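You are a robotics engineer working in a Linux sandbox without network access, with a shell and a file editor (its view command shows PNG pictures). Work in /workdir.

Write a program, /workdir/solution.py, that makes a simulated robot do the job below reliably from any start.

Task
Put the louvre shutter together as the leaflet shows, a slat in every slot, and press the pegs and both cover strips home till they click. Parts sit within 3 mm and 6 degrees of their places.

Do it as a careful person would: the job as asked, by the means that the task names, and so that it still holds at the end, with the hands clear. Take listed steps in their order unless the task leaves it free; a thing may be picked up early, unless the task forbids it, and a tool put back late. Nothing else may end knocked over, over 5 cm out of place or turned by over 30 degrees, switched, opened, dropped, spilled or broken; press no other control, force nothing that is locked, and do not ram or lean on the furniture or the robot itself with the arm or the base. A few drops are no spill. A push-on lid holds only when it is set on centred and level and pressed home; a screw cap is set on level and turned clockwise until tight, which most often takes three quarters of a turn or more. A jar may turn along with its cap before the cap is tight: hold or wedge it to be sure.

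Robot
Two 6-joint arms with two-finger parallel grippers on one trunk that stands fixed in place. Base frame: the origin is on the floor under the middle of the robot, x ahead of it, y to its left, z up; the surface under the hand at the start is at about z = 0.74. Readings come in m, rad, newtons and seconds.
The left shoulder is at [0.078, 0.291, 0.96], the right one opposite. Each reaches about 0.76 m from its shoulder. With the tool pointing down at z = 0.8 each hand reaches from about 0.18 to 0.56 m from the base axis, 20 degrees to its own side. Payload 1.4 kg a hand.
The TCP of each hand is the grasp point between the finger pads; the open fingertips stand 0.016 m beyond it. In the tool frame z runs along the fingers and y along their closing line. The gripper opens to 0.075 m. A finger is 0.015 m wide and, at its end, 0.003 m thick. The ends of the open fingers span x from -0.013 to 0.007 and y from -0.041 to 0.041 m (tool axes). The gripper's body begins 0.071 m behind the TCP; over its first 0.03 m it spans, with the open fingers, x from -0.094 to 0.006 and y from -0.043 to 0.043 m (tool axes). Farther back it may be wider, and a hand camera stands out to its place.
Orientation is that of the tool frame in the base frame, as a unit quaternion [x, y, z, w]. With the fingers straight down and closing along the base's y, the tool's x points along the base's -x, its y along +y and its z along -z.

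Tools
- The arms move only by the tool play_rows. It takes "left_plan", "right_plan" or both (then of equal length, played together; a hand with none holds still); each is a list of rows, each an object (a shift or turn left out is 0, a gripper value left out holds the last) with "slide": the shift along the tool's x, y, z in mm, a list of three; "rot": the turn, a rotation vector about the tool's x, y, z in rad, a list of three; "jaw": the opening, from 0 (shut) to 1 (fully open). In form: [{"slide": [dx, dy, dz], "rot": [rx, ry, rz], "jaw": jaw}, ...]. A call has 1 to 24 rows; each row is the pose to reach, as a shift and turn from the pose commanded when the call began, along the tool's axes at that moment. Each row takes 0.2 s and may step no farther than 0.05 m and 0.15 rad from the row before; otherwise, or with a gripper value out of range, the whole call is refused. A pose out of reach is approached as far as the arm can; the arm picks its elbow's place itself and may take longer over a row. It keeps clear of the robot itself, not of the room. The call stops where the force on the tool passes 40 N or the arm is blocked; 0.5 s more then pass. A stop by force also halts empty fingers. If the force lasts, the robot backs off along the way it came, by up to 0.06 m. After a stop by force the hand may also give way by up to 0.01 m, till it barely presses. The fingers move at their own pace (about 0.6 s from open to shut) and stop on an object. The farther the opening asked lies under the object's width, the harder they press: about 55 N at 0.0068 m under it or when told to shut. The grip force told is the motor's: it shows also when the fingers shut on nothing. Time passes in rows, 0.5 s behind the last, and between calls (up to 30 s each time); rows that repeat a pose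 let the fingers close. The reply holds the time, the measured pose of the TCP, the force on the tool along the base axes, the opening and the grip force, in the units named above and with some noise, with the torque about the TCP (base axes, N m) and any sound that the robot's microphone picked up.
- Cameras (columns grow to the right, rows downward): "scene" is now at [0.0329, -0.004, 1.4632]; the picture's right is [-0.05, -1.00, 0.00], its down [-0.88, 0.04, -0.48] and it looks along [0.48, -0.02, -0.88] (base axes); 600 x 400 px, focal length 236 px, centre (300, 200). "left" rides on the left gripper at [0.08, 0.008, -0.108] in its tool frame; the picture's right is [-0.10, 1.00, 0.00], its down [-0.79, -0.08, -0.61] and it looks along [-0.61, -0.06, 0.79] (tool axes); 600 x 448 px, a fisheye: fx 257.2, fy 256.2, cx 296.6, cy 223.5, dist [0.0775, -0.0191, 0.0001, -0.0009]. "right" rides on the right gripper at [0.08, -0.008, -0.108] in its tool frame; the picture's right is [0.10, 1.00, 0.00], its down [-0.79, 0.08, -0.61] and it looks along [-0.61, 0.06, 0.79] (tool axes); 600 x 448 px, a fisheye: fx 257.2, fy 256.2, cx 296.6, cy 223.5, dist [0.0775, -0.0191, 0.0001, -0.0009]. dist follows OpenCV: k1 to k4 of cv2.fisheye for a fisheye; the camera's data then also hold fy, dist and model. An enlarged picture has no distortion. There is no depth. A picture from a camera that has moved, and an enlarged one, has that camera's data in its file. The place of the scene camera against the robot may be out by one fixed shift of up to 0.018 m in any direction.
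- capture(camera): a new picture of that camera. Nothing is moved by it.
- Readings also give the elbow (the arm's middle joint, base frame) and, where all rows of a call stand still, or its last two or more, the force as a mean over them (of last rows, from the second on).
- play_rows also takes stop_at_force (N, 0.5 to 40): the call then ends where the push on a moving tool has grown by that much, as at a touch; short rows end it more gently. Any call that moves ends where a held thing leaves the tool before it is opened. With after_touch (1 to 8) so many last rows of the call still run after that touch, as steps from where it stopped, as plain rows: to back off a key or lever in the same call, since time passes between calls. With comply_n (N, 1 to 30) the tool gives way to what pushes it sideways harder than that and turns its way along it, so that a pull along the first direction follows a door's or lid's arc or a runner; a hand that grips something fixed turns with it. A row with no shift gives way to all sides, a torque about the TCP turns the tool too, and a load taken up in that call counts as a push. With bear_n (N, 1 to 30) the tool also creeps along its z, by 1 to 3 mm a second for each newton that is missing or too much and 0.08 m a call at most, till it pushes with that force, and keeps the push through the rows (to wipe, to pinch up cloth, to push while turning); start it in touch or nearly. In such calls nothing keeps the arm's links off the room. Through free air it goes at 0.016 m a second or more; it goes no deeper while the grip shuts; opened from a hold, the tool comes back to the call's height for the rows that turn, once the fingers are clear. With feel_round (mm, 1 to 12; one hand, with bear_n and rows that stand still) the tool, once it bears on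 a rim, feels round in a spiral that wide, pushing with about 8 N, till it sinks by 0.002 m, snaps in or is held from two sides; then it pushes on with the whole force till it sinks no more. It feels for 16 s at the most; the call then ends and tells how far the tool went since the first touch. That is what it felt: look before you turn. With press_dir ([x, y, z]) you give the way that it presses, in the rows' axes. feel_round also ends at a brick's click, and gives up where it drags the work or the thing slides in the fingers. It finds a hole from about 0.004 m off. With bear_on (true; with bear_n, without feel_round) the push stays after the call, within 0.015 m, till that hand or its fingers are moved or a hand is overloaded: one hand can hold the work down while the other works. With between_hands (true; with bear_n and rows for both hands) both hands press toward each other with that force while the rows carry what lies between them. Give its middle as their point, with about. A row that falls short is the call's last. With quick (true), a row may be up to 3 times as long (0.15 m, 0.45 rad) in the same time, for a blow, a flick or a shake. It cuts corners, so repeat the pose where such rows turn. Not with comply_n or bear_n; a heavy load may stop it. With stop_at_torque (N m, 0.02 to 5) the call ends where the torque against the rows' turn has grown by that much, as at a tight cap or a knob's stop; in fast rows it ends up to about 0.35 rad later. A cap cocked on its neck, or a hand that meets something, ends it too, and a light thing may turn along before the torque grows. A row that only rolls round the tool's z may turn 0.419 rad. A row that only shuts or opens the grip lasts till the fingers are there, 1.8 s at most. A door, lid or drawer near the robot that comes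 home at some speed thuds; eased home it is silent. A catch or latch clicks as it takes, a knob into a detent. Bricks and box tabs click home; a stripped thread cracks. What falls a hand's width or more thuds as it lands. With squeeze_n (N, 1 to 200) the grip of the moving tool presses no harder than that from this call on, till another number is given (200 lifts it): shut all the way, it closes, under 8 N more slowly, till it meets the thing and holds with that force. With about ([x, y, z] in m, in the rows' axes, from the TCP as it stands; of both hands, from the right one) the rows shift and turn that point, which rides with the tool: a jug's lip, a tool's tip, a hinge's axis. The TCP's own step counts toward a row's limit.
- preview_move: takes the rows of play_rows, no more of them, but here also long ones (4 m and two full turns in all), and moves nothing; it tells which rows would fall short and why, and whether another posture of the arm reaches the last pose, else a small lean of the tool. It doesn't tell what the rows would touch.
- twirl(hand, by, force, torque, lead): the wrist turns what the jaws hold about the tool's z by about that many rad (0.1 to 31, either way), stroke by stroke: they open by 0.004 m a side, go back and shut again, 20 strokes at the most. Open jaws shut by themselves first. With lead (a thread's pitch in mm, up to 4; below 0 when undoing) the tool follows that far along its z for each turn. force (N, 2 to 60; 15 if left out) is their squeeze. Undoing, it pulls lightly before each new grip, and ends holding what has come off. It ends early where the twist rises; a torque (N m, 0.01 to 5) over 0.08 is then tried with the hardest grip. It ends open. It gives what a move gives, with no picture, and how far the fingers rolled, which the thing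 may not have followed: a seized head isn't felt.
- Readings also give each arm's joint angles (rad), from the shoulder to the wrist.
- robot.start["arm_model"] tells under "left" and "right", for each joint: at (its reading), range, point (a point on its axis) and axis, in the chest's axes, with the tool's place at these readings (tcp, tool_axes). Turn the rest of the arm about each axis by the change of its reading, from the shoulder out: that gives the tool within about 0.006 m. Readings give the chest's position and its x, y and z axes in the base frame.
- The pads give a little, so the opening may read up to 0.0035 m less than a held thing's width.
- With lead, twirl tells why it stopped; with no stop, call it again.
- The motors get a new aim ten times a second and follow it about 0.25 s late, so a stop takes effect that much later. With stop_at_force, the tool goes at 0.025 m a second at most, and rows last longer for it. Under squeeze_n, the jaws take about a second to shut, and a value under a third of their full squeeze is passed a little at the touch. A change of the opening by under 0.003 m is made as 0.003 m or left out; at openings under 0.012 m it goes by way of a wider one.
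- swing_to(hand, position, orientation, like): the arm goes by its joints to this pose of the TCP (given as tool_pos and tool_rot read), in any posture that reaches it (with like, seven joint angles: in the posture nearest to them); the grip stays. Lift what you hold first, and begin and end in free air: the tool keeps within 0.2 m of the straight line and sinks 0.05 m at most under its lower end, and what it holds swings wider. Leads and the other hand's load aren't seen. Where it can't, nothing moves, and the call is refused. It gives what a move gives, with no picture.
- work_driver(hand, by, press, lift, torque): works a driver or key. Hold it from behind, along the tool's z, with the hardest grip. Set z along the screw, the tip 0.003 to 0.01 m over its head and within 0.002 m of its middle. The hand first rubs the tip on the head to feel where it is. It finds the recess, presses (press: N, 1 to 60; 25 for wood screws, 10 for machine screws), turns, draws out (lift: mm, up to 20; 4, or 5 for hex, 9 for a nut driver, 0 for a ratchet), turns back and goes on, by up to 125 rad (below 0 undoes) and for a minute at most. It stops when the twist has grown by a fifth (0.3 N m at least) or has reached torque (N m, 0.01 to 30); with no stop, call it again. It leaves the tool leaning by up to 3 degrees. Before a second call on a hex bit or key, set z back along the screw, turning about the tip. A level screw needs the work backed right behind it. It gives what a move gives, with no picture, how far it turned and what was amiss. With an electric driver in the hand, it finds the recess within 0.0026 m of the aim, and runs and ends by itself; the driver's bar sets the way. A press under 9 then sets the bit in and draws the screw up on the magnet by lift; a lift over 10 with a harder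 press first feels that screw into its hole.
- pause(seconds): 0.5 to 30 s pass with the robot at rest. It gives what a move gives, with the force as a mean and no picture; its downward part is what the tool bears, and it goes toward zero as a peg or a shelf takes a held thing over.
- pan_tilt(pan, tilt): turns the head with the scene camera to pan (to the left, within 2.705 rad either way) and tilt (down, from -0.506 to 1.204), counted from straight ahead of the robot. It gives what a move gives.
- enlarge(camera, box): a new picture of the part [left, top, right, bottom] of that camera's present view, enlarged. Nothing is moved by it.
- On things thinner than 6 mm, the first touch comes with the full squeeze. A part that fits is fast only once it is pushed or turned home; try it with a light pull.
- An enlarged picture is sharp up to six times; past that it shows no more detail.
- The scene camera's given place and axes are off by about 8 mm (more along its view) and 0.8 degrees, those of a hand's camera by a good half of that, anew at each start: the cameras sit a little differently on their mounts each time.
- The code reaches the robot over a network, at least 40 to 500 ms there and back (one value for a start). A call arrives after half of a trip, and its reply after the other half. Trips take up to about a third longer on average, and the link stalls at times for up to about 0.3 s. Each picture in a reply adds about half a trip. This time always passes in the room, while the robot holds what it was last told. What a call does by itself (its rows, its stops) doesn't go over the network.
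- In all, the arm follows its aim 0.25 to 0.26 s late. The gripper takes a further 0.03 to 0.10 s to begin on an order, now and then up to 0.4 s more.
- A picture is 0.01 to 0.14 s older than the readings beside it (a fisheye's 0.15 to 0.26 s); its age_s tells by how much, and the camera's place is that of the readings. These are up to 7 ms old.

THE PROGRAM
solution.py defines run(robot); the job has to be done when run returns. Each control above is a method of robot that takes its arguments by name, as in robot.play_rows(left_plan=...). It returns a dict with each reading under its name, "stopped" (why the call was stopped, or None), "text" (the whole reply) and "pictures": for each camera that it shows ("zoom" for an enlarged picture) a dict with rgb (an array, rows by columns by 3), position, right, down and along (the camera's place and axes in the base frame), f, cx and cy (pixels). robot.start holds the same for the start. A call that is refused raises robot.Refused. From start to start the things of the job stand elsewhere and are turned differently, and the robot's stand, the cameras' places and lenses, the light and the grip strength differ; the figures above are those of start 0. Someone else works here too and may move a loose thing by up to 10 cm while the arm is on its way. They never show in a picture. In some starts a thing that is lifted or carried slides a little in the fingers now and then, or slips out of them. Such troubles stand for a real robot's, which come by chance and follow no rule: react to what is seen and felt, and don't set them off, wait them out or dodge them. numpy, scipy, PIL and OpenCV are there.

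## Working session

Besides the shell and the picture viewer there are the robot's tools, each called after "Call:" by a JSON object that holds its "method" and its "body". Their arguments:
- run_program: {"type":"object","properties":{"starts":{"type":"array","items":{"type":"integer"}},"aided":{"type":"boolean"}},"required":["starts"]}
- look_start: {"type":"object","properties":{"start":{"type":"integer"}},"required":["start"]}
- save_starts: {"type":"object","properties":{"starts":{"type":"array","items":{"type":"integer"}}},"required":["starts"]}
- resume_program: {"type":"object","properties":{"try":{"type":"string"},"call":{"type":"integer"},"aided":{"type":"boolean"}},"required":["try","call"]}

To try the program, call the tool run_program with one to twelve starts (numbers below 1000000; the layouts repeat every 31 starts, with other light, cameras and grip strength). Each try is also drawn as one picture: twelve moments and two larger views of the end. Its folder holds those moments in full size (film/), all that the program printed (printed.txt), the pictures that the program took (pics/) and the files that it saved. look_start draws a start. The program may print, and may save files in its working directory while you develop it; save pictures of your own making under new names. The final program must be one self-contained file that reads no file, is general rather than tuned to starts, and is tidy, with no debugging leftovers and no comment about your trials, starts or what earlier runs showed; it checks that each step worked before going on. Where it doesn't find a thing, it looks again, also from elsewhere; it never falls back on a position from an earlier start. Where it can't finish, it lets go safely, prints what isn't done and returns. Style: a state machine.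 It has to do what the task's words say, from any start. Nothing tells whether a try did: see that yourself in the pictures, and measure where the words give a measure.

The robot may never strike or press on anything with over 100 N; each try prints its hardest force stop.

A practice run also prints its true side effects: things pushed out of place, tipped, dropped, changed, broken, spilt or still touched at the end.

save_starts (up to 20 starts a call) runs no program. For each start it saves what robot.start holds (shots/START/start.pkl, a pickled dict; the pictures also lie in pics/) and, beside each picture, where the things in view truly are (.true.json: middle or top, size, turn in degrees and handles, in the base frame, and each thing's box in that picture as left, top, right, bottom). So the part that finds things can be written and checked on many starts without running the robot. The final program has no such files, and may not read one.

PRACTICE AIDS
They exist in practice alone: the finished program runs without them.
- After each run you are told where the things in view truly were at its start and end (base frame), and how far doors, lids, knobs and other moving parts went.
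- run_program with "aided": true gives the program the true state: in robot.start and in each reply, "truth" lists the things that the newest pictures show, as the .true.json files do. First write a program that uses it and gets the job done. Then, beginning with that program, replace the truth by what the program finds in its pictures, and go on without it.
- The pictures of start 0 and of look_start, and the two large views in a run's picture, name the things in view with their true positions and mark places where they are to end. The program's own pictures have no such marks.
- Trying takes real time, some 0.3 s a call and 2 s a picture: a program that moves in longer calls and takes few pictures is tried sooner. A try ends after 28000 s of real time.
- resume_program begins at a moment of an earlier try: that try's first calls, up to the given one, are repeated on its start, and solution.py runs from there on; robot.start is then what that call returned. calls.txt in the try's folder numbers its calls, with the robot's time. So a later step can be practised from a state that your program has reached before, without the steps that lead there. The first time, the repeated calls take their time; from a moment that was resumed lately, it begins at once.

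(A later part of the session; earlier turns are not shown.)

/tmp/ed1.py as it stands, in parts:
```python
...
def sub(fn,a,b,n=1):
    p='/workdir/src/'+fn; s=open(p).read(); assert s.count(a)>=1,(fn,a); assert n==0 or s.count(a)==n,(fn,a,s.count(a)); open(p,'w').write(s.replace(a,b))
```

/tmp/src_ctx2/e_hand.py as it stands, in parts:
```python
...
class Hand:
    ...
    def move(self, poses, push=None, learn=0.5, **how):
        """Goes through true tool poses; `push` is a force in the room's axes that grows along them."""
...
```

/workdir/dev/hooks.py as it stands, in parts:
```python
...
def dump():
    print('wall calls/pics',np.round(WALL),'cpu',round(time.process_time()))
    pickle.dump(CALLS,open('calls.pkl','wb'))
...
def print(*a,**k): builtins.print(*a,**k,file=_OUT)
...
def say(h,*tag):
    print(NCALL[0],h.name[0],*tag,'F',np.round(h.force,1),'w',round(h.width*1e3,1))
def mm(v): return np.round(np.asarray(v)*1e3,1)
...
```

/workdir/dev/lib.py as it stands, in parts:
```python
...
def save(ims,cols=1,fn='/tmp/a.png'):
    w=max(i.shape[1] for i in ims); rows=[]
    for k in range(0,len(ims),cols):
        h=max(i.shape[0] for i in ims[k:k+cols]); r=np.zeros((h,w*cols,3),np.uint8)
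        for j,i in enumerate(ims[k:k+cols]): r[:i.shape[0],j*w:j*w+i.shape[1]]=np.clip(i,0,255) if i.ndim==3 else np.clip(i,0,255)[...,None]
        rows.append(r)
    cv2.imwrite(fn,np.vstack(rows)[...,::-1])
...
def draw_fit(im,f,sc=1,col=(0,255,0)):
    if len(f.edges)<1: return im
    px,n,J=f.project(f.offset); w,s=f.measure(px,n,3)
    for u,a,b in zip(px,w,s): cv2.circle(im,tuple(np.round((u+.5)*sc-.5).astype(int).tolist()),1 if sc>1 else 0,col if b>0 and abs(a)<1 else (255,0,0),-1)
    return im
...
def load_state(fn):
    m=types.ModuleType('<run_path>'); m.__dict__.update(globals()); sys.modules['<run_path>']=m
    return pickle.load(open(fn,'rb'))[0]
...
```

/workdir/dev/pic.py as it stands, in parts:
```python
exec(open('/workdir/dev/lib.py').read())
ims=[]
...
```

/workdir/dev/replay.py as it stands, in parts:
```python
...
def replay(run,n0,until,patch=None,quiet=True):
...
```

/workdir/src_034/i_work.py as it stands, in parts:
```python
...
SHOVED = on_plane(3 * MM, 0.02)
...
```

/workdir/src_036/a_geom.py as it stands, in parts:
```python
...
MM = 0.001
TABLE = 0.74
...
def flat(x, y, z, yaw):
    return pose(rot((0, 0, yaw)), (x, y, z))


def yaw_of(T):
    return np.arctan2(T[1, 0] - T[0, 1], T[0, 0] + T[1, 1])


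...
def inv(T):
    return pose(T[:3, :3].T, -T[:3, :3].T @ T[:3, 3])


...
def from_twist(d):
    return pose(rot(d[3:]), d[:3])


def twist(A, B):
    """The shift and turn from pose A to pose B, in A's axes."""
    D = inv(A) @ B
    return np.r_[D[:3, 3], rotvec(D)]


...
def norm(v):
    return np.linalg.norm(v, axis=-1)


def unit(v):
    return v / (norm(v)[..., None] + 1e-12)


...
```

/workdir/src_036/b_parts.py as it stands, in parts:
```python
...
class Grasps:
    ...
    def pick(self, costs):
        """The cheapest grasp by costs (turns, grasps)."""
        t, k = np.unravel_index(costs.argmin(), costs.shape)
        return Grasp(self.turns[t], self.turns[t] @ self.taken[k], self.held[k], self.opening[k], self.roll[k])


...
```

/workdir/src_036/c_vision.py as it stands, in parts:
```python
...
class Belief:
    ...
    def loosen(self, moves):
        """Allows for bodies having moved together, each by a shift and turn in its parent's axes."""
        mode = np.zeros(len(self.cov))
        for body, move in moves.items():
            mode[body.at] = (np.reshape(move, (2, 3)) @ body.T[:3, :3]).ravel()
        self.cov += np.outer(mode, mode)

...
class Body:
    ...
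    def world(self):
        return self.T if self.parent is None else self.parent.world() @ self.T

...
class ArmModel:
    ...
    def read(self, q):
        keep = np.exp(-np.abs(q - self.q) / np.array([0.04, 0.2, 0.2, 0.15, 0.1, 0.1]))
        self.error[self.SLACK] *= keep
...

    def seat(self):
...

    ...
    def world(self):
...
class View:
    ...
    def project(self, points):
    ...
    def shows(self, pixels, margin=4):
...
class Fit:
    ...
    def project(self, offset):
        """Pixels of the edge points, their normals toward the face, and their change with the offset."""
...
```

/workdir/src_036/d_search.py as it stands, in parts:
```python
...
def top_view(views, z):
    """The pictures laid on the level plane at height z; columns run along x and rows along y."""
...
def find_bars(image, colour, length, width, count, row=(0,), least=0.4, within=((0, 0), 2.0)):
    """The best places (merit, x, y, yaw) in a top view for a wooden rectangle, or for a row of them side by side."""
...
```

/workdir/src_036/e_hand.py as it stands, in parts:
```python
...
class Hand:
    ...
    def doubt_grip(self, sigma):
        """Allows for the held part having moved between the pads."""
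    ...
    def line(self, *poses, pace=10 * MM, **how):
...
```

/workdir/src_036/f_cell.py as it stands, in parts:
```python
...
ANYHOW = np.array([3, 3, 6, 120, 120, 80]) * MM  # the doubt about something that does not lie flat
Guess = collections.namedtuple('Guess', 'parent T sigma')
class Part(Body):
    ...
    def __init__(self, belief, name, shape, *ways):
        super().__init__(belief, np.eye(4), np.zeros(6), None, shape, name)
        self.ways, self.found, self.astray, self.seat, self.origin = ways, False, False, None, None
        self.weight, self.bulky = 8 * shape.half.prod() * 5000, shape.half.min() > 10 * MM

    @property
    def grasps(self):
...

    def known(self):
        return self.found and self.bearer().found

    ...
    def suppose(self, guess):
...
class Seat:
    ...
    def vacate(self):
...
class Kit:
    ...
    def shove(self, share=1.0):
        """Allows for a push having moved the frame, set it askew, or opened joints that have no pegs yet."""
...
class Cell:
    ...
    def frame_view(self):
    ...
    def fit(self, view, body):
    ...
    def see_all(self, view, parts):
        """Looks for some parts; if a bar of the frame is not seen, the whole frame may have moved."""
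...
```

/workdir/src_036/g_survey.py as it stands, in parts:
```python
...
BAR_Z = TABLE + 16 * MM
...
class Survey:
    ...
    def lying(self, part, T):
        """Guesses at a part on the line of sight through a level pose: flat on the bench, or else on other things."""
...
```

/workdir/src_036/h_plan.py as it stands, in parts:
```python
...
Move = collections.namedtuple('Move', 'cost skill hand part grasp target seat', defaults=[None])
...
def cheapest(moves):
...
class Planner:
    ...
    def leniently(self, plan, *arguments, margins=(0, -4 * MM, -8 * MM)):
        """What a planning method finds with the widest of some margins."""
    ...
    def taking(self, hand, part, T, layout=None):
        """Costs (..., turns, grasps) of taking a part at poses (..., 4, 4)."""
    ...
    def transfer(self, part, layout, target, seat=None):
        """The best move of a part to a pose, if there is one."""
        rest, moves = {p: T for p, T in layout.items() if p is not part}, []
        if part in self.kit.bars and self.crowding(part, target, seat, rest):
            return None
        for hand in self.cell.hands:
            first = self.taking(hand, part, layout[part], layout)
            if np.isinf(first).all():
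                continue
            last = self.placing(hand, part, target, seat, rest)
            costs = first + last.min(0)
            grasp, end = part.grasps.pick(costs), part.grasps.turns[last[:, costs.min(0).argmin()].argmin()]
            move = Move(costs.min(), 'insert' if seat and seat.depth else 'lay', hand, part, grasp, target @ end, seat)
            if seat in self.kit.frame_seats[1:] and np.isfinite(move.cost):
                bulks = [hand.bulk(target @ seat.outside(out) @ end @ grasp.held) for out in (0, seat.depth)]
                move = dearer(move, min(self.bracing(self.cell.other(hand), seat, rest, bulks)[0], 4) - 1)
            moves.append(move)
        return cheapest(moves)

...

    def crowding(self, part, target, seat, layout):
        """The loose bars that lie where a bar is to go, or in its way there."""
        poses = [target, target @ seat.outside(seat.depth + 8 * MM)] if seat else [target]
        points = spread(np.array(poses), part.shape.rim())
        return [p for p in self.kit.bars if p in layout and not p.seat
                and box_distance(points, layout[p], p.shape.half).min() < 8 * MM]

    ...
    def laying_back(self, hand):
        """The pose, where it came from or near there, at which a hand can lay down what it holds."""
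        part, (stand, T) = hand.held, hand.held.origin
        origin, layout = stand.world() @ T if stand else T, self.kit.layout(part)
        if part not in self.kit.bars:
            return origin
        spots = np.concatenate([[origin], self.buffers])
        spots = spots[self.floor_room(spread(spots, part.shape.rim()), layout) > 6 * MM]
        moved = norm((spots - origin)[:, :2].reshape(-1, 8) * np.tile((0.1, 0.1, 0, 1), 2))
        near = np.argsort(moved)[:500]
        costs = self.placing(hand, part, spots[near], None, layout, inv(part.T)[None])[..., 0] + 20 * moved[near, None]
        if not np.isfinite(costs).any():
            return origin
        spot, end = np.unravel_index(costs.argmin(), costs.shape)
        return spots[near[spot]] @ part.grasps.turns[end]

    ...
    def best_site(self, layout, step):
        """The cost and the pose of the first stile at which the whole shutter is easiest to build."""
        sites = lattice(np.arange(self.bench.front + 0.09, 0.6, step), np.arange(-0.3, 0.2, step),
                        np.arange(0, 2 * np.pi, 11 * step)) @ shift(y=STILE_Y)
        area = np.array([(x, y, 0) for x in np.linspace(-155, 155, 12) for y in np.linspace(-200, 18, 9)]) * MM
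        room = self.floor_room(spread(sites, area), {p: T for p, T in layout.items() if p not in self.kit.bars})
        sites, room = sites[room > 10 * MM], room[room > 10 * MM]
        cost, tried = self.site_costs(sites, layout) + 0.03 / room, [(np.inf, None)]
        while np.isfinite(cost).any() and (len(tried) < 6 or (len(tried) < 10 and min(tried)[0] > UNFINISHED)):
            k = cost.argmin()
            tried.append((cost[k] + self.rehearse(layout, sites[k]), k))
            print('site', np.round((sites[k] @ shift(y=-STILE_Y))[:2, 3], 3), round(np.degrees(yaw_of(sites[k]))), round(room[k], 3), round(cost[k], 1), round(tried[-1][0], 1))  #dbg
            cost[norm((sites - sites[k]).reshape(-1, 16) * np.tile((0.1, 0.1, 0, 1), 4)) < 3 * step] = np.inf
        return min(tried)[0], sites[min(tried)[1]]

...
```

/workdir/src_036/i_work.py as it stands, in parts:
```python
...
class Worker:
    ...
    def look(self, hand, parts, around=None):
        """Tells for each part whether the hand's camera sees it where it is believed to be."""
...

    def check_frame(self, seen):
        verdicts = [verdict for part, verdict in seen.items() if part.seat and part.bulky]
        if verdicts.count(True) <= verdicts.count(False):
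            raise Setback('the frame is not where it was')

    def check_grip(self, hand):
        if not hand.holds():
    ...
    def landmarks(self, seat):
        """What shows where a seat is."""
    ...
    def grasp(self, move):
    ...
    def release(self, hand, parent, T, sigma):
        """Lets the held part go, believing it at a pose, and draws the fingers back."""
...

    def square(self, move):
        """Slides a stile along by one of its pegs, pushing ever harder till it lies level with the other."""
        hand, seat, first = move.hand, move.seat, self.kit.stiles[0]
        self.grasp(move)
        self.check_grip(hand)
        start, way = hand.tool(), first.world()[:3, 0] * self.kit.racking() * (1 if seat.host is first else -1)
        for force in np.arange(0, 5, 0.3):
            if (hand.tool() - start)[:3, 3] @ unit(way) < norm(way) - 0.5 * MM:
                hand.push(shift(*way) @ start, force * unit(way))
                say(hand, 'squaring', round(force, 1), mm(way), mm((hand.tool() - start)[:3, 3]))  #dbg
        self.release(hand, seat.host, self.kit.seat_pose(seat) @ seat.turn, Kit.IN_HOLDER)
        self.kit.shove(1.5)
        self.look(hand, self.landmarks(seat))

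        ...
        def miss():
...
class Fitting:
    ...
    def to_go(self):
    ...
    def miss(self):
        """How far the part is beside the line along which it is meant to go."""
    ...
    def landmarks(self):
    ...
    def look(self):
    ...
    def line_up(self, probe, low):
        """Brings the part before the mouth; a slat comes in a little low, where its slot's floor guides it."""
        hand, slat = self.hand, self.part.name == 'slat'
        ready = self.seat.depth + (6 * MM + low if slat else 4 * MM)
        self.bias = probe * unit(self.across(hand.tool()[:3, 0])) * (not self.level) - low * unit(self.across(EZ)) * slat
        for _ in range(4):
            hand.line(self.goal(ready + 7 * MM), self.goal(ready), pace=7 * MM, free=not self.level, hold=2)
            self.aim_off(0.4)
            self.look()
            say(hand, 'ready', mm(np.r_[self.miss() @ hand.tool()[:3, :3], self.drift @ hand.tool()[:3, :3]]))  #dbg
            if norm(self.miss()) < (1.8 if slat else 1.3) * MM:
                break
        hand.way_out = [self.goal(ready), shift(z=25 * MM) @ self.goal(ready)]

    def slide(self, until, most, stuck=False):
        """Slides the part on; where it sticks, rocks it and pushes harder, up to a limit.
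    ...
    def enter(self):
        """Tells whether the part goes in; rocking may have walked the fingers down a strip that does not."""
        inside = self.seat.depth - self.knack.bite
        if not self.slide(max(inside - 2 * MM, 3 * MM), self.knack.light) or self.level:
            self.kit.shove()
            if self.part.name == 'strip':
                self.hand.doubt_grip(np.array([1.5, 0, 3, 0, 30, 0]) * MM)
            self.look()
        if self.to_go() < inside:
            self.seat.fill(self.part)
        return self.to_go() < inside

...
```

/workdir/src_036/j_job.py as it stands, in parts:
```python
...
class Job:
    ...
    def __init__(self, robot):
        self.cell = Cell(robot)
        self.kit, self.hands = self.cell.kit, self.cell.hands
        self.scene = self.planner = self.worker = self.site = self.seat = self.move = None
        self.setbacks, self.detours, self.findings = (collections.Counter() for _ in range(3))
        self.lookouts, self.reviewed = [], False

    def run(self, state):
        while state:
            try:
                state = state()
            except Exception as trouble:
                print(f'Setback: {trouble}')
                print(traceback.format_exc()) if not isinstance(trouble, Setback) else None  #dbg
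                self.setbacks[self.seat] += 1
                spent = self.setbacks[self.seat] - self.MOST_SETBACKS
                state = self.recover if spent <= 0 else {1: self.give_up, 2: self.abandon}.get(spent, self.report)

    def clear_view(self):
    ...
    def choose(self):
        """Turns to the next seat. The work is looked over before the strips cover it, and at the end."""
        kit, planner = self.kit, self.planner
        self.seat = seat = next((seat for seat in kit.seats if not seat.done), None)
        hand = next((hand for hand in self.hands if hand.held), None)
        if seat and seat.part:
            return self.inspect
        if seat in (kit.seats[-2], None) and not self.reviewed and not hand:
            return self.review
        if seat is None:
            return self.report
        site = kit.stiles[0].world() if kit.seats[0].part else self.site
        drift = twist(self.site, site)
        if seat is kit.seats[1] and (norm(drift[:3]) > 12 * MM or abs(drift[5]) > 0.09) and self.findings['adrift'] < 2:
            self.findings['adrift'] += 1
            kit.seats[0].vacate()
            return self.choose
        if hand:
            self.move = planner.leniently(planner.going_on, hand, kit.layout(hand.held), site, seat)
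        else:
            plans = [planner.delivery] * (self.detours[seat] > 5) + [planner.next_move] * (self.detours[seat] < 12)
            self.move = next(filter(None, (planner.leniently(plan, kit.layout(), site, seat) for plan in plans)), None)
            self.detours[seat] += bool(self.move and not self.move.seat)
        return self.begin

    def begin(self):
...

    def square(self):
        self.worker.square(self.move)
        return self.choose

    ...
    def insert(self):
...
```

View /tmp/a.png

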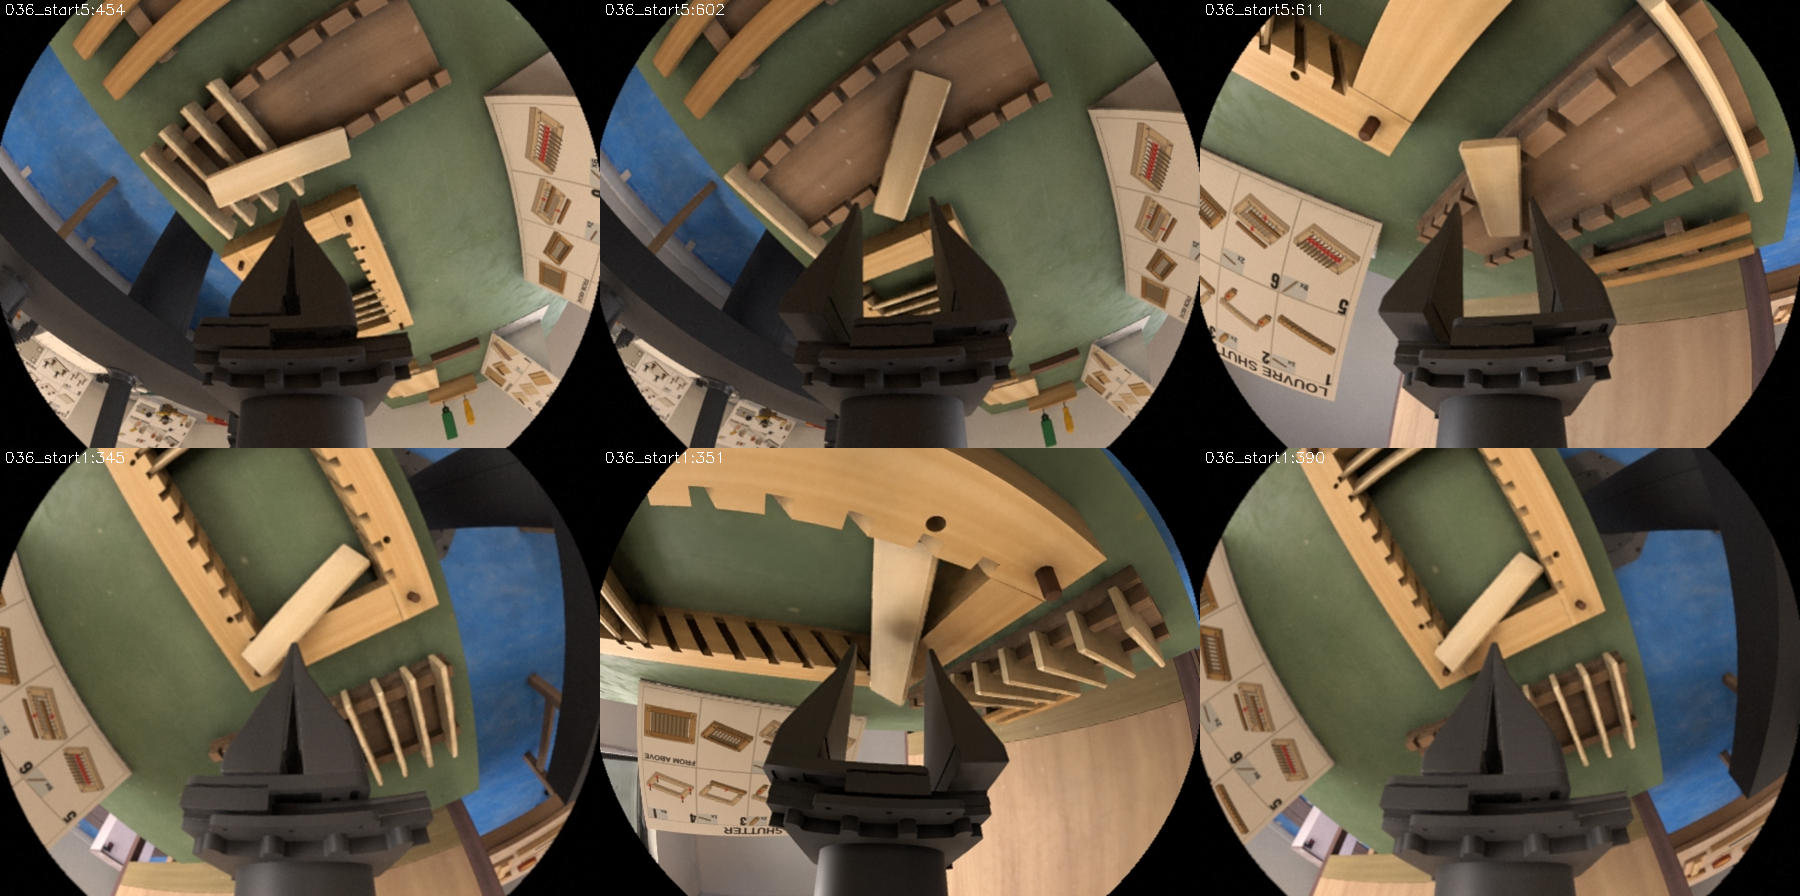

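```bash
cd /workdir; cat dev/replay.py; sed -n '/^class Fit/,$p' src/c_vision.py
```

```text
"""replay(run, state_n, until, hook): re-runs a try's own program on its recorded replies."""
import pickle,sys,types,io,os,builtins
class Done(BaseException): pass
def replay(run,n0,until,patch=None,quiet=True):
    d=f'/workdir/runs/{run}'
    calls={c['n']:c for c in pickle.load(open(d+'/calls.pkl','rb'))}
    pics={}; f=open(d+'/logs.pkl','rb')
    while True:
        try: l=pickle.load(f); pics[l['n']]=l
        except EOFError: break
    os.makedirs('/tmp/rp',exist_ok=True); os.chdir('/tmp/rp')
    m=types.ModuleType('<run_path>'); sys.modules['<run_path>']=m; G=m.__dict__
    exec(compile(open(d+'/solution.py').read(),'sol','exec'),G)
    G['_alias']=lambda:None; G['save_state']=lambda j:None
    G['print']=(lambda *a,**k:None) if quiet else builtins.print
    class Robot:
        class Refused(Exception): pass
        def __getattr__(s,name):
            def f(**a):
                n=G['NCALL'][0]+1
                if n>until: raise Done
                if name in('capture','enlarge'):
                    l=pics[n]; assert l['cam']==a['camera'],(n,l['cam'],a)
                    return {'pictures':{a['camera'] if name=='capture' else 'zoom':l['pic']}}
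                assert calls[n]['control']==name
                return calls[n]['r']
            return f
    j,G['NCALL'][0]=pickle.load(open(f'{d}/state_{n0}.pkl','rb')); j.cell.robot=Robot()
    last=max(n for n,l in pics.items() if n<=n0 and l['cam']=='scene' and l['box'] is None)
    j.cell.overview=G['View'](pics[last]['pic'],j.cell.head)
    if patch: patch(G,j)
    try: j.run(j.choose)
    except Done: pass
    return G,j
class Fit:
    """The pose of a body that lays its edges on those of a picture."""
    FLOOR = np.array([0.15, 0.15, 0.15, 1.5, 1.5, 1.5]) * MM
    CONTRAST = 6.0

    def __init__(self, view, body, others):
        self.view, self.body = view, body
        self.start = inv(view.camera.world()) @ body.world()
        self.H = adjoint(inv(body.world())) @ (body.jacobian() - view.camera.jacobian())
        self.cov = self.H @ body.belief.cov @ self.H.T + np.diag(self.FLOOR ** 2) / 100
        self.others = [(shape, inv(body.world()) @ T, grow, alike) for shape, T, grow, alike in others]
        self.image = view.channel(body.shape.colour, 0.6)
        self.offset, self.info, self.score, self.count = np.zeros(6), np.zeros((6, 6)), 0.0, 0
        self.edges = self.visible_edges(self.offset)

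    def visible_edges(self, offset):
        shape, T = self.body.shape, self.start @ from_twist(offset)
        eye, up = inv(T)[:3, 3], self.body.world()[2, :3]
        place, _, _, face, beyond = shape.edges.transpose(1, 0, 2)
        rays = unit(place - eye)
        outline = (rays * beyond).sum(1) > -0.02
        lit = ((face - beyond) @ up > 0.6) & (self.body.name not in ('peg', 'strip'))
        seen = apply(T, place)
        edges = shape.edges[((rays * face).sum(1) < -0.02) & (outline | lit) & (seen[:, 2] > 0)
                            & self.view.shows(self.view.lens(seen))]
        place, tangent, inward = edges[:, :3].transpose(1, 0, 2)
        rays, distance = unit(place - eye), norm(place - eye)
        outward = unit(np.cross(rays, tangent))
        outward *= -np.sign((outward * inward).sum(1))[:, None]
        past = unit(rays + outward * 2 / self.view.focal[0])
        keep = first_hit(eye, rays, shape, np.eye(4)) > distance - 2 * MM
        own = first_hit(eye, past, shape, np.eye(4)) + 8 * MM
        for other, U, grow, alike in self.others:
            keep &= first_hit(eye, rays, other, U, grow) > distance + grow
            if alike:
                keep &= first_hit(eye, past, other, U) >= own
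        return edges[keep]

    def project(self, offset):
        """Pixels of the edge points, their normals toward the face, and their change with the offset."""
        T = self.start @ from_twist(offset)
        place, tangent, inward = self.edges[:, :3].transpose(1, 0, 2)
        pixels = self.view.lens(apply(T, place))
        G = np.stack([self.view.lens(apply(T, place + 1e-5 * e)) - pixels for e in np.eye(3)], -1) / 1e-5
        normals = unit(np.einsum('nij,nj->ni', G, tangent)) @ [[0, 1], [-1, 0]]
        normals *= np.sign(np.einsum('ni,nij,nj->n', normals, G, inward))[:, None]
        return pixels, normals, np.concatenate([G, np.cross(place[:, None], G)], -1)

    def guesses(self, count=3):
        """Likely offsets, from scoring many draws on ever sharper pictures."""
        pixels, normals, J = (a[::len(self.edges) // 150 + 1] for a in self.project(np.zeros(6)))
        values, vectors = np.linalg.eigh(self.cov)
        root = vectors * np.sqrt(np.maximum(values, 0))
        moves = (J @ root).reshape(-1, 6)
        values, vectors = np.linalg.eigh(moves.T @ moves / len(pixels))
        root, moves, spread = root @ vectors, moves @ vectors, np.sqrt(np.maximum(values, 1e-9))
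        if spread.max() < 1.2:
            return [np.zeros(6)]
        random = np.random.default_rng(0)
        best, jitter = np.zeros((1, 6)), np.full(6, 1.4)
        for blur in np.geomspace(max(spread.max() / 5, 1.5), 1.2, 4):
            image = self.view.channel(self.body.shape.colour, blur)
            slopes = np.dstack(np.gradient(image)[::-1]) * np.float32(blur * 2.5 / 25)
            draws = np.vstack([best, best[np.arange(2500) % len(best)] + random.normal(size=(2500, 6)) * jitter])
            seen = sample(slopes, pixels + (draws @ moves.T).reshape(len(draws), -1, 2))
            merit = np.tanh((seen * normals).sum(-1)).mean(1) - 0.004 * (draws ** 2).sum(1)
            draws, best = draws[np.argsort(-merit)[:600]], []
            while len(draws) and len(best) < 12:
                best.append(draws[0])
                draws = draws[norm((draws - draws[0]) * spread) > 1.5 * blur]
            best, jitter = np.array(best), np.minimum(0.8 * blur / spread, 0.8)
        return list(best[:count] @ root.T)

    def measure(self, pixels, normals, reach):
        """How far along the normals the picture's edges lie, and how strong they are."""
        steps = np.arange(-reach - 1.5, reach + 1.51, 0.5)
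        line = pixels[:, None] + steps[:, None] * normals[:, None]
        along = normals[:, None] @ [[0, 1], [-1, 0]]
        profile = sum(sample(self.image, line + k * along) for k in (-1, 0, 1)) / 3
        slope, steps, rows = profile[:, 4:] - profile[:, :-4], steps[2:-2], np.arange(len(pixels))
        peak = (slope[:, 1:-1] >= slope[:, :-2]) & (slope[:, 1:-1] > slope[:, 2:])
        j = 1 + np.argmax(peak * slope[:, 1:-1] * np.exp(-0.5 * (steps[1:-1] / reach) ** 2), 1)
        a, b, c = slope[rows, j - 1], slope[rows, j], slope[rows, j + 1]
        where = steps[j] + 0.25 * np.clip((a - c) / np.minimum(a - 2 * b + c, -1e-6), -2, 2)
        return where, np.where(peak[rows, j - 1] & (b > self.CONTRAST), b, 0.0)

    def refine(self, offset):
        """Fits the offset, along with how much too fat the picture shows the body."""
        prior, fat = np.linalg.inv(self.cov), 0.0
        self.edges = self.visible_edges(offset)
        if len(self.edges) < 8:
            return 0.0, offset, np.zeros((6, 6)), np.zeros(6), self.edges
        coarse = max(1.0, 0.3 * MM * self.view.focal[0] / norm(self.start[:3, 3]))
        for reach in np.array([4, 3, 2, 2]) * coarse:
            pixels, normals, J = self.project(offset)
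            J = np.einsum('ni,nij->nj', normals, J)
            where, strength = self.measure(pixels, normals, reach)
            target = where + J @ offset
            for _ in range(3):
                miss = target - J @ offset - fat
                weight = np.minimum(strength / 20, 1) / (1 + (2.5 * miss / reach) ** 2) ** 2 * (3 / reach) ** 2
                share = weight / (weight.sum() + 4 / coarse ** 2)
                spare = (J - share @ J).T * weight
                info, pull = spare @ J, spare @ target
                offset = np.linalg.solve(info + prior, pull)
                fat = np.clip(share @ (target - J @ offset), -coarse, coarse)
        agree = (strength > 0) * np.exp(-0.5 * ((target - J @ offset - fat / 2) / (0.8 * coarse)) ** 2)
        return agree.mean() - 0.002 * offset @ prior @ offset, offset, info, pull, self.edges

    def solve(self):
        if len(self.edges) >= 8:
            results = [self.refine(guess) for guess in self.guesses()]
            self.score, self.offset, self.info, self.pull, self.edges = max(results, key=lambda r: r[0])
            self.count = len(self.edges)
        return self

    def accept(self):
        """Tells the belief what was seen, allowing for small errors that all edge points share."""
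        soften = np.linalg.inv(np.eye(6) + self.info * self.FLOOR ** 2)
        info, pull = soften @ self.info, soften @ self.pull
        values, vectors = np.linalg.eigh((info + info.T) / 2)
        root, vectors = np.sqrt(values[values > 1]), vectors[:, values > 1]
        self.body.belief.update((vectors * root).T @ self.H, vectors.T @ pull / root)
```

```bash
cd /workdir; mkdir -p /tmp/ff; cat > dev/ffdump.py <<'E'
"""ffdump.py run n0 until: pickles every find_fallen call of a try to /tmp/ff"""
import sys; sys.path.insert(0,'/workdir/dev')
from replay import *
import numpy as np
run,n0,until=sys.argv[1],int(sys.argv[2]),int(sys.argv[3])
def patch(G,j):
    S=G['Survey']; old=S.find_fallen; last={}
    def ff(self,part):
        c=self.cell; r=c.robot; c.robot=None; n=G['NCALL'][0]
        if not self.hand: last['tiles']=self.tiles
        for v in self.views+last['tiles']:
            for k in list(v.__dict__):
                if isinstance(v.__dict__[k],dict): v.__dict__[k]={}
        pickle.dump(((self,part,last['tiles']),n),open(f'/tmp/ff/{run}_{n}_{"hand" if self.hand else "scene"}.pkl','wb')); c.robot=r
        return old(self,part)
    S.find_fallen=ff
    G['survey']=G['_survey']; G['Job'].survey=G['_survey']
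replay(run,n0,until,patch)
E
nproc; (python3 dev/ffdump.py 036_start5 432 456 & python3 dev/ffdump.py 036_start5 588 670 & python3 dev/ffdump.py 036_start1 323 391 & python3 dev/ffdump.py 036_start1 557 612 & python3 dev/ffdump.py 036_start11 254 345 & wait) 2>&1 | tail; ls /tmp/ff; sed -n '/^class View/,/^class Fit/p' src/c_vision.py | head -75
```

```text
2
Still running in the background as job /tmp/bash_jobs.1000/b76858132746 (pid 14546).
```

```bash
cd /workdir; cat /tmp/ed1.py; ls /tmp/ff; sed -n '/^class View/,/^class Fit/p' src/c_vision.py | head -90
```

```text
import re
def sub(fn,a,b,n=1):
    p='/workdir/src/'+fn; s=open(p).read(); assert s.count(a)>=1,(fn,a); assert n==0 or s.count(a)==n,(fn,a,s.count(a)); open(p,'w').write(s.replace(a,b))
036_start11_269_scene.pkl
036_start11_276_hand.pkl
036_start11_284_hand.pkl
036_start11_299_scene.pkl
036_start11_306_hand.pkl
036_start11_314_hand.pkl
036_start11_329_scene.pkl
036_start1_338_scene.pkl
036_start1_345_hand.pkl
036_start1_591_scene.pkl
036_start1_598_hand.pkl
036_start1_603_scene.pkl
036_start1_610_hand.pkl
036_start5_447_scene.pkl
036_start5_454_hand.pkl
036_start5_595_scene.pkl
036_start5_602_hand.pkl
036_start5_604_hand.pkl
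036_start5_607_hand.pkl
036_start5_625_scene.pkl
036_start5_632_hand.pkl
036_start5_634_hand.pkl
036_start5_653_scene.pkl
036_start5_660_hand.pkl
036_start5_662_hand.pkl
036_start5_664_hand.pkl
036_start5_666_hand.pkl
class View:
    """A picture and the camera that took it; a search notes the edges of the `known` parts in it."""

    def __init__(self, picture, camera):
        self.camera, self.rgb, self.known = camera, np.float32(picture['rgb']), None
        self.size = np.array(self.rgb.shape[1::-1])
        self.focal = np.array([picture['f'], picture.get('fy', picture['f'])])
        self.centre = np.array([picture['cx'], picture['cy']]) - 0.5
        self.dist = picture['dist'] if picture.get('model') == 'fisheye' else None
        self.level = max(np.percentile(self.rgb[::4, ::4, 1], 70), 40) / 120

    def lens(self, points):
        """Pixels of points given in the camera's axes."""
        if self.dist is None:
            return self.centre + self.focal * points[..., :2] / np.maximum(points[..., 2:], MM)
        radius = norm(points[..., :2])
        angle = np.arctan2(radius, points[..., 2])
        bent = angle * np.polyval(np.r_[self.dist[::-1], 1], angle ** 2)
        return self.centre + self.focal * points[..., :2] * (bent / np.maximum(radius, 1e-9))[..., None]

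    def project(self, points):
        return self.lens(apply(inv(self.camera.world()), points))

    def shows(self, pixels, margin=4):
        inside = ((pixels > margin) & (pixels < self.size - 1 - margin)).all(-1)
        return inside if self.dist is None else inside & (norm(pixels - self.centre) < 1.08 * self.focal[0])

    def channel(self, colour, blur):
        return cv2.GaussianBlur(self.rgb @ colour / np.float32(self.level), (0, 0), blur)


def first_hit(eye, rays, shape, T, grow=0.0):
    """How far rays go till they enter a shape; infinite where they miss it."""
    eye, rays = apply(inv(T), eye), rays @ T[:3, :3]
    nearest = np.full(len(rays), np.inf)
    for planes in shape.pieces:
        slope = rays @ planes[:, :3].T
        reach = (grow - planes[:, 3] - planes[:, :3] @ eye) / np.where(np.abs(slope) < 1e-9, 1e-9, slope)
        enter = np.where(slope <= -1e-9, reach, -np.inf).max(1)
        leave = np.where(slope > -1e-9, reach, np.inf).min(1)
        nearest = np.where((enter < leave) & (enter > 0), np.minimum(nearest, enter), nearest)
    return nearest


class Fit:
```

```bash
cd /workdir; cat > /tmp/e1.py <<'E'
exec(open('/tmp/ed1.py').read())
sub('i_work.py','''    def check_frame(self, seen):
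        verdicts = [verdict for part, verdict in seen.items() if part.seat and part.bulky]
''','''    def check_frame(self, seen):
        """Makes sure that the frame is in its place; what a hand's picture leaves open, the scene camera tells."""
        verdicts = [verdict for part, verdict in seen.items() if part.seat and part.bulky]
        if set(verdicts) <= {None}:
            verdicts = list(self.cell.see_all(self.cell.frame_view(), self.landmarks(self.kit.seats[0])).values())
''')
sub('i_work.py','''        """Tells whether the part goes in; rocking may have walked the fingers down a strip that does not."""
        inside = self.seat.depth - self.knack.bite
        if not self.slide(max(inside - 2 * MM, 3 * MM), self.knack.light) or self.level:
            self.kit.shove()
            if self.part.name == 'strip':
                self.hand.doubt_grip(np.array([1.5, 0, 3, 0, 30, 0]) * MM)
            self.look()
''','''        """Tells whether the part goes in. A stile may give way to a bar, and the fingers may walk down a strip."""
        inside = self.seat.depth - self.knack.bite
        for _ in range(3):
            arrived = self.slide(max(inside - 2 * MM, 3 * MM), self.knack.light)
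            if self.level or not arrived:
                self.kit.shove()
                if self.part.name == 'strip':
                    self.hand.doubt_grip(np.array([1.5, 0, 3, 0, 30, 0]) * MM)
                self.look()
            if not (arrived and inside <= self.to_go() < self.seat.depth - 2 * MM):
                break
''')
sub('i_work.py','''            if norm(self.miss()) < (1.8 if slat else 1.3) * MM:
''','''            if norm(self.miss()) < (1.8 if slat else 1.3) * MM or (self.level and self.to_go() < self.seat.depth):
''')
sub('i_work.py','''    def square(self, move):''','''    def drag(self, move):
        """Slides the frame over the bench by its first stile."""
        hand, stile = move.hand, move.part
        self.grasp(move)
        try:
            self.check_grip(hand)
            hand.line(move.target @ inv(stile.T), pace=5 * MM, free=False, hold=2)
        finally:
            say(hand, 'dragged', mm(twist(move.target, stile.world())))  #dbg
            self.release(hand, None, flat(*stile.world()[:2, 3], BAR_Z, yaw_of(stile.world())), SHOVED)
            self.kit.shove(2)
        self.check_frame(self.look(hand, self.landmarks(stile.seat)))

    def square(self, move):''')
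sub('h_plan.py','''    def crowding(self,''','''    def dragging(self, site):
        """The move in which a hand takes the frame by its first stile, to slide it to a site."""
        stile, layout, moves = self.kit.stiles[0], self.kit.layout(), []
        moved = {part: site @ inv(layout[stile]) @ T if part.seat else T for part, T in layout.items()}
        for hand in self.cell.hands:
            costs = self.taking(hand, stile, layout[stile], layout) + self.taking(hand, stile, site, moved)
            costs[:, stile.grasps.roll != 0] = np.inf
            moves.append(Move(costs.min(), 'drag', hand, stile, stile.grasps.pick(costs), site))
        return cheapest(moves)

    def crowding(self,''')
sub('h_plan.py','''            costs = first + last.min(0)
''','''            costs = first + last.min(0) + part.mistrust(hand)
''')
sub('h_plan.py','''        moved = norm((spots - origin)[:, :2].reshape(-1, 8) * np.tile((0.1, 0.1, 0, 1), 2))
''','''        moved = apart(spots, origin)
''')
sub('h_plan.py','''            cost[norm((sites - sites[k]).reshape(-1, 16) * np.tile((0.1, 0.1, 0, 1), 4)) < 3 * step] = np.inf
''','''            cost[apart(sites, sites[k]) < 3 * step] = np.inf
''')
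sub('f_cell.py','''        self.weight, self.bulky = 8 * shape.half.prod() * 5000, shape.half.min() > 10 * MM
''','''        self.weight, self.bulky, self.failures = 8 * shape.half.prod() * 5000, shape.half.min() > 10 * MM, []
''')
sub('f_cell.py','''    def known(self):''','''    def mistrust(self, hand):
        """A cost for each grasp, by how like it is to those of moves that have failed."""
        return sum(1.5 * np.exp(-apart(self.grasps.held, move.grasp.held) / 0.04) for move in self.failures
                   if move.hand is hand)

    def known(self):''')
sub('j_job.py','''                self.setbacks[self.seat] += 1
''','''                self.setbacks[self.seat] += 1
                if self.setbacks[self.seat] > 1 and self.move and self.move.grasp and self.move.grasp.held is not None:
                    self.move.part.failures.append(self.move)
''')
sub('j_job.py','''        if seat is kit.seats[1] and (norm(drift[:3]) > 12 * MM or abs(drift[5]) > 0.09) and self.findings['adrift'] < 2:
            self.findings['adrift'] += 1
            kit.seats[0].vacate()
            return self.choose
        if hand:
            self.move = planner.leniently(planner.going_on, hand, kit.layout(hand.held), site, seat)
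        else:
            plans = [planner.delivery] * (self.detours[seat] > 5) + [planner.next_move] * (self.detours[seat] < 12)
            self.move = next(filter(None, (planner.leniently(plan, kit.layout(), site, seat) for plan in plans)), None)
            self.detours[seat] += bool(self.move and not self.move.seat)
        return self.begin
''','''        adrift = max(norm(drift[:3]), 0.12 * abs(drift[5])) * (self.returns[seat] < 2)
        if hand:
            self.move = planner.leniently(planner.going_on, hand, kit.layout(hand.held), site, seat)
            return self.begin
        if adrift > (12 if seat is kit.seats[1] else 18) * MM and seat in kit.seats[:9]:
            return self.bring_back
        plans = [planner.delivery] * (self.detours[seat] > 5) + [planner.next_move] * (self.detours[seat] < 12)
        self.move = next(filter(None, (planner.leniently(plan, kit.layout(), site, seat) for plan in plans)), None)
        self.detours[seat] += bool(self.move and not self.move.seat)
        return self.begin if self.move or adrift < 4 * MM else self.bring_back

    def bring_back(self):
        """Brings a frame that has wandered back to its site: a lone stile is laid anew, and more than that is slid."""
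        self.returns[self.seat] += 1
        if self.seat is self.kit.seats[1]:
            self.kit.seats[0].vacate()
            return self.choose
        self.move = self.planner.leniently(self.planner.dragging, self.site)
        return self.begin if self.move else self.choose
''')
sub('j_job.py','''    def square(self):''','''    def drag(self):
        for joint in self.kit.frame_seats[1:]:
            joint.done, joint.mends = False, 0
        self.worker.drag(self.move)
        return self.choose

    def square(self):''')
sub('j_job.py','''self.setbacks, self.detours, self.findings = (collections.Counter() for _ in range(3))''','''self.setbacks, self.detours, self.returns, self.findings = (collections.Counter() for _ in range(4))''')
E
python3 /tmp/e1.py; grep -n "^def between" -B12 -A8 src/a_geom.py; ls /tmp/ff | wc -l; cat /tmp/bash_jobs.1000/b76858132746/rc
```

```text
71-
72-
73-def from_twist(d):
74-    return pose(rot(d[3:]), d[:3])
75-
76-
77-def twist(A, B):
78-    """The shift and turn from pose A to pose B, in A's axes."""
79-    D = inv(A) @ B
80-    return np.r_[D[:3, 3], rotvec(D)]
81-
82-
83:def between(A, B, share):
84-    return A @ from_twist(share * twist(A, B))
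85-
86-
87-def adjoint(T):
88-    R, p = T[:3, :3], T[:3, 3]
89-    A = np.zeros((6, 6))
90-    A[:3, :3] = A[3:, 3:] = R
91-    A[:3, 3:] = np.array([[0, -p[2], p[1]], [p[2], 0, -p[0]], [-p[1], p[0], 0]]) @ R
28
0
```

```bash
cd /workdir; cat > /tmp/e2.py <<'E'
exec(open('/tmp/ed1.py').read())
sub('a_geom.py','''def between(A, B, share):''','''def apart(poses, T):
    """How far some poses are from another one; a radian counts as 0.14 m."""
    return norm(((poses - T) * (0.1, 0.1, 0.1, 1)).reshape(-1, 16))


def between(A, B, share):''')
E
python3 /tmp/e2.py; cat > /tmp/drift.py <<'E'
exec(open('/workdir/dev/lib.py').read())
import os
for run in sorted(glob.glob('runs/03[56]_*')):
    ns=sorted(int(f.split('_')[-1][:-4]) for f in glob.glob(run+'/state_*.pkl')); o=[]; lastseat=-1
    for n in ns[:14]:
        try: J=load_state(f'{run}/state_{n}.pkl')
        except Exception as e: o.append('err'); break
        k=next((i for i,s in enumerate(J.kit.seats) if not s.done),99)
        if k and k!=lastseat and k<9:
            d=twist(J.site,J.kit.stiles[0].world()); o.append(f'{k}:{norm(d[:3])*1e3:.0f}/{d[5]*120:.0f}')
        lastseat=k
    print(run[5:],*o)
E
python3 /tmp/drift.py
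```

```text
035_start0 1:6/-0 2:2/0 3:1/0 4:1/-1 5:1/-0 6:1/0 7:1/-0 8:1/-1
035_start10 1:4/1 2:3/-0
035_start11 1:4/-0 2:4/0 3:1/0 4:9/5
035_start12 1:7/0 2:2/1 3:3/0 4:1/0 5:2/0 6:2/0 7:2/-1 8:1/-0
035_start13 1:5/-1 2:1/0 3:1/0 4:1/-0 5:1/-0 6:2/-0 7:1/-0 8:2/0
035_start14 1:6/1 2:1/-0 3:1/0 4:0/0 5:1/-1 6:1/0 7:2/-0 8:0/0
035_start15 1:10/-0 2:2/-0 3:1/0 4:1/0 5:1/-0 6:0/0 7:0/-1 8:1/-0
035_start16 1:4/-0 2:4/0 3:2/0 4:1/-0 5:1/0 6:1/0 7:1/-1 8:2/-0
035_start18 1:4/1 2:4/-1 3:2/0 4:1/-0 5:1/-0 6:3/-2 7:1/-0 8:0/-0
035_start3 1:1/-1 2:1/0 3:1/-0 4:1/-0 5:1/-0 6:1/0 7:0/-0 8:0/0
035_start4 1:3/0
035_start9 1:8/-0 2:2/0 3:1/-0 4:1/0 5:1/-1 6:2/1 7:1/0 8:1/-1
036_start0 1:1/-1 2:3/-0 3:3/-0 4:3/-0 5:3/-0 6:3/-0 7:3/-1 8:3/-1
036_start1 1:2/-0 2:2/-0 3:3/0 4:4/-0 5:5/-1 6:4/-1 7:5/-1 8:5/-1
036_start10 1:2/-0 2:3/-1 3:3/-0 4:4/-0 5:3/-0 6:3/-0 7:3/-1 8:2/-0
036_start11 1:1/1 2:2/1 3:3/1 4:4/1 5:4/2 6:5/2 7:4/2
036_start12 1:2/0 2:28/-20 3:31/-20
036_start17 1:1/-0 2:3/0 3:3/0 4:2/-0 5:3/-0 6:3/-0 7:3/-0 8:2/-1
036_start18 1:1/0 2:2/0 3:3/1
036_start19 1:1/0
036_start2 1:2/-0 2:5/0
036_start4 1:2/0 2:3/1 3:3/1 4:2/1 5:1/1 6:3/1 7:3/0 8:2/1
036_start5 1:1/0 2:2/-0 3:3/0 4:2/-0 5:3/-0 6:3/-0 7:6/0 8:5/1
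036_start6 1:1/-0 2:4/-0 3:4/-0 4:4/-1 5:4/-1 6:4/-1 7:4/-1 8:5/-1
```

```bash
cd /workdir; cat > /tmp/f1.py <<'E'
exec(open('/workdir/dev/lib.py').read())
def mm(v): return np.round(np.asarray(v)*1e3,1)
ims=[]
for name in sys.argv[1:]:
    S,part,tiles=load_state(f'/tmp/ff/{name}_hand.pkl'); c=S.cell; view=S.views[0]; t=time.time()
    last=part.world(); long, wide, thin = np.sort(part.shape.half)[::-1]
    image=top_view(S.views, TABLE + 2 * thin); groups=[]
    for width in (2*wide,wide):
        found = find_bars(image, part.shape.colour, 2 * long, width, 16, least=0.1, within=S.range)
        groups += [S.lying(part, flat(x, y, TABLE + 2 * thin, yaw)) for _, x, y, yaw in found]
    groups=[[Guess(None,last,ANYHOW)]]+[g for g in groups if g and norm((g[0].T-last)[:2,3])<.07]
    res=[]
    for g in groups:
      for guess in g[:: max(1,len(g)//6)]:
        T=guess.T
        for it in range(3):
            part.suppose(Guess(None,T,np.array([2,2,2,150,150,80])*MM))
            sight=unit(T[:3,3]-view.camera.world()[:3,3]); c.belief.loosen({part:np.r_[sight@T[:3,:3]*.012,0,0,0]})
            f=c.fit(view,part); T=T@from_twist(f.offset)
        if f.count<30: continue
        part.suppose(Guess(None,T,np.array([1.5,1.5,1.5,20,20,10])*MM)); tile=max(tiles,key=lambda v:v.shows(v.project(T[:3,3][None])).mean())
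        hs=c.hands; c.hands=[]; f2=c.fit(tile,part); c.hands=hs
        res.append((f.score,f2.score,f.count,T,f))
    res.sort(key=lambda r:-r[0]); print(name,len(res),round(time.time()-t),'s')
    for r in res[:8]: print('  %.2f %.2f %d'%r[:3],mm(r[3][:3,3]),r[3][2,:3].round(2))
    f=res[0][4]; im=cv2.resize(np.uint8(view.rgb),None,fx=2,fy=2,interpolation=cv2.INTER_CUBIC); draw_fit(im,f,2); u=(view.project(res[0][3][:3,3])*2).astype(int); u=np.clip(u,200,[1000,696]); ims.append(im[u[1]-200:u[1]+200,u[0]-200:u[0]+200])
save(ims,4,f'/tmp/a{sys.argv[1]}.png')
E
(python3 /tmp/f1.py 036_start5_454 036_start5_602 036_start5_632 > /tmp/o1 & python3 /tmp/f1.py 036_start1_345 036_start1_598 036_start5_660 > /tmp/o2; wait); cat /tmp/o1 /tmp/o2; python3 -c "
import cv2,numpy as np
cv2.imwrite('/tmp/a.png',np.vstack([cv2.imread('/tmp/a036_start5_454.png'),cv2.imread('/tmp/a036_start1_345.png')])[:,:1200])"
```

```text
036_start5_454 69 47 s
  0.87 0.28 38 [455.7 244.9 764.6] [0.08 0.33 0.94]
  0.87 0.80 75 [469.9 216.5 786.8] [ 0.3   0.94 -0.14]
  0.84 0.83 173 [469.  217.3 788.3] [ 0.28  0.93 -0.23]
  0.83 0.80 170 [469.1 217.3 788.5] [ 0.27 -0.93  0.25]
  0.83 0.82 170 [469.2 217.4 788.6] [ 0.28 -0.93  0.24]
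  0.82 0.07 35 [438.2 226.9 743. ] [-0.1   0.96 -0.26]
  0.80 0.28 131 [480.1 221.8 801.1] [ 0.29 -0.52  0.8 ]
  0.73 0.10 30 [525.9 243.  771.1] [-0.28  0.68  0.68]
036_start5_602 66 47 s
  0.95 0.89 117 [513.1 223.4 765.5] [-0.15  0.97  0.18]
  0.95 0.88 109 [513.1 223.4 765.6] [-0.15  0.96  0.24]
  0.95 0.90 117 [513.1 223.4 765.8] [-0.15  0.97  0.19]
  0.92 0.88 118 [513.  223.7 768. ] [-0.12 -0.99  0.01]
  0.90 0.84 86 [513.3 221.7 756.9] [-0.08  0.95  0.32]
  0.83 0.25 102 [510.4 227.9 805.6] [-0.08 -0.82  0.57]
  0.81 0.67 151 [510.5 226.7 790. ] [-0.1   0.72  0.69]
  0.80 0.23 95 [511.6 226.1 791.5] [-0.08 -0.88  0.47]
036_start5_632 80 40 s
  0.92 0.93 112 [513.  227.1 765.2] [-0.13  0.99  0.1 ]
  0.92 0.80 119 [512.7 226.8 763.6] [-0.07  0.9   0.43]
  0.88 0.82 118 [512.5 227.3 771.4] [-0.08 -0.96  0.28]
  0.82 0.58 145 [510.7 230.5 788.9] [-0.08  0.7   0.71]
  0.81 0.63 148 [510.9 230.  785.7] [-0.07  0.72  0.69]
  0.80 0.58 150 [510.6 230.6 789.9] [-0.08  0.7   0.71]
  0.79 0.06 129 [481.8 292.3 731.3] [-0.03 -0.34  0.94]
  0.77 0.58 156 [510.7 230.5 788.8] [-0.07  0.7   0.71]
036_start1_345 42 30 s
  1.00 0.92 45 [458.1  14.6 794.1] [0.01 0.98 0.22]
  0.99 0.25 68 [408.6  47.3 792. ] [-0.36  0.93 -0.09]
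  0.99 0.44 55 [407.8  43.7 788.9] [ 0.13 -0.65  0.75]
  0.99 0.48 59 [355.8  73.2 779.2] [ 0.22 -0.96  0.16]
  0.98 0.23 46 [360.1  69.9 804.8] [0.49 0.69 0.53]
  0.98 0.89 45 [461.2  16.  787.7] [-0.23  0.94  0.27]
  0.98 0.00 55 [347.1  88.8 744.3] [ 0.06  1.   -0.04]
  0.97 0.53 91 [407.1  44.5 782.2] [ 0.12 -0.66  0.74]
036_start1_598 52 36 s
  0.99 0.57 47 [362.1  72.9 782.3] [ 0.23 -0.96  0.15]
  0.99 0.40 53 [359.3  70.1 788.6] [ 0.34 -0.92  0.19]
  0.99 0.56 51 [361.9  73.3 781.3] [ 0.23  0.96 -0.14]
  0.99 0.44 45 [362.1  68.6 792. ] [ 0.31  0.93 -0.18]
  0.99 0.94 46 [466.1  11.2 785.8] [0.01 0.87 0.49]
  0.99 0.48 54 [362.8  70.2 788.4] [ 0.27  0.95 -0.16]
  0.98 0.48 58 [362.7  70.5 787.5] [ 0.27  0.95 -0.16]
  0.98 0.35 96 [385.5 -11.9 794.5] [-0.    0.72  0.7 ]
036_start5_660 70 49 s
  0.91 0.91 140 [513.2 229.5 764.7] [-0.12  0.99  0.08]
  0.87 0.71 114 [512.2 230.3 773.7] [-0.02 -0.95  0.3 ]
  0.80 0.27 153 [510.  233.8 789.3] [-0.06  0.65  0.75]
  0.80 0.26 150 [509.8 234.1 791.3] [-0.07  0.64  0.76]
  0.80 0.26 157 [509.9 233.9 790.2] [-0.06  0.65  0.76]
  0.80 0.23 156 [509.5 234.8 794.8] [-0.06  0.63  0.78]
  0.79 0.23 157 [509.5 234.8 794.8] [-0.06  0.62  0.78]
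  0.79 0.33 157 [510.1 233.4 787.4] [-0.06  0.66  0.75]
```

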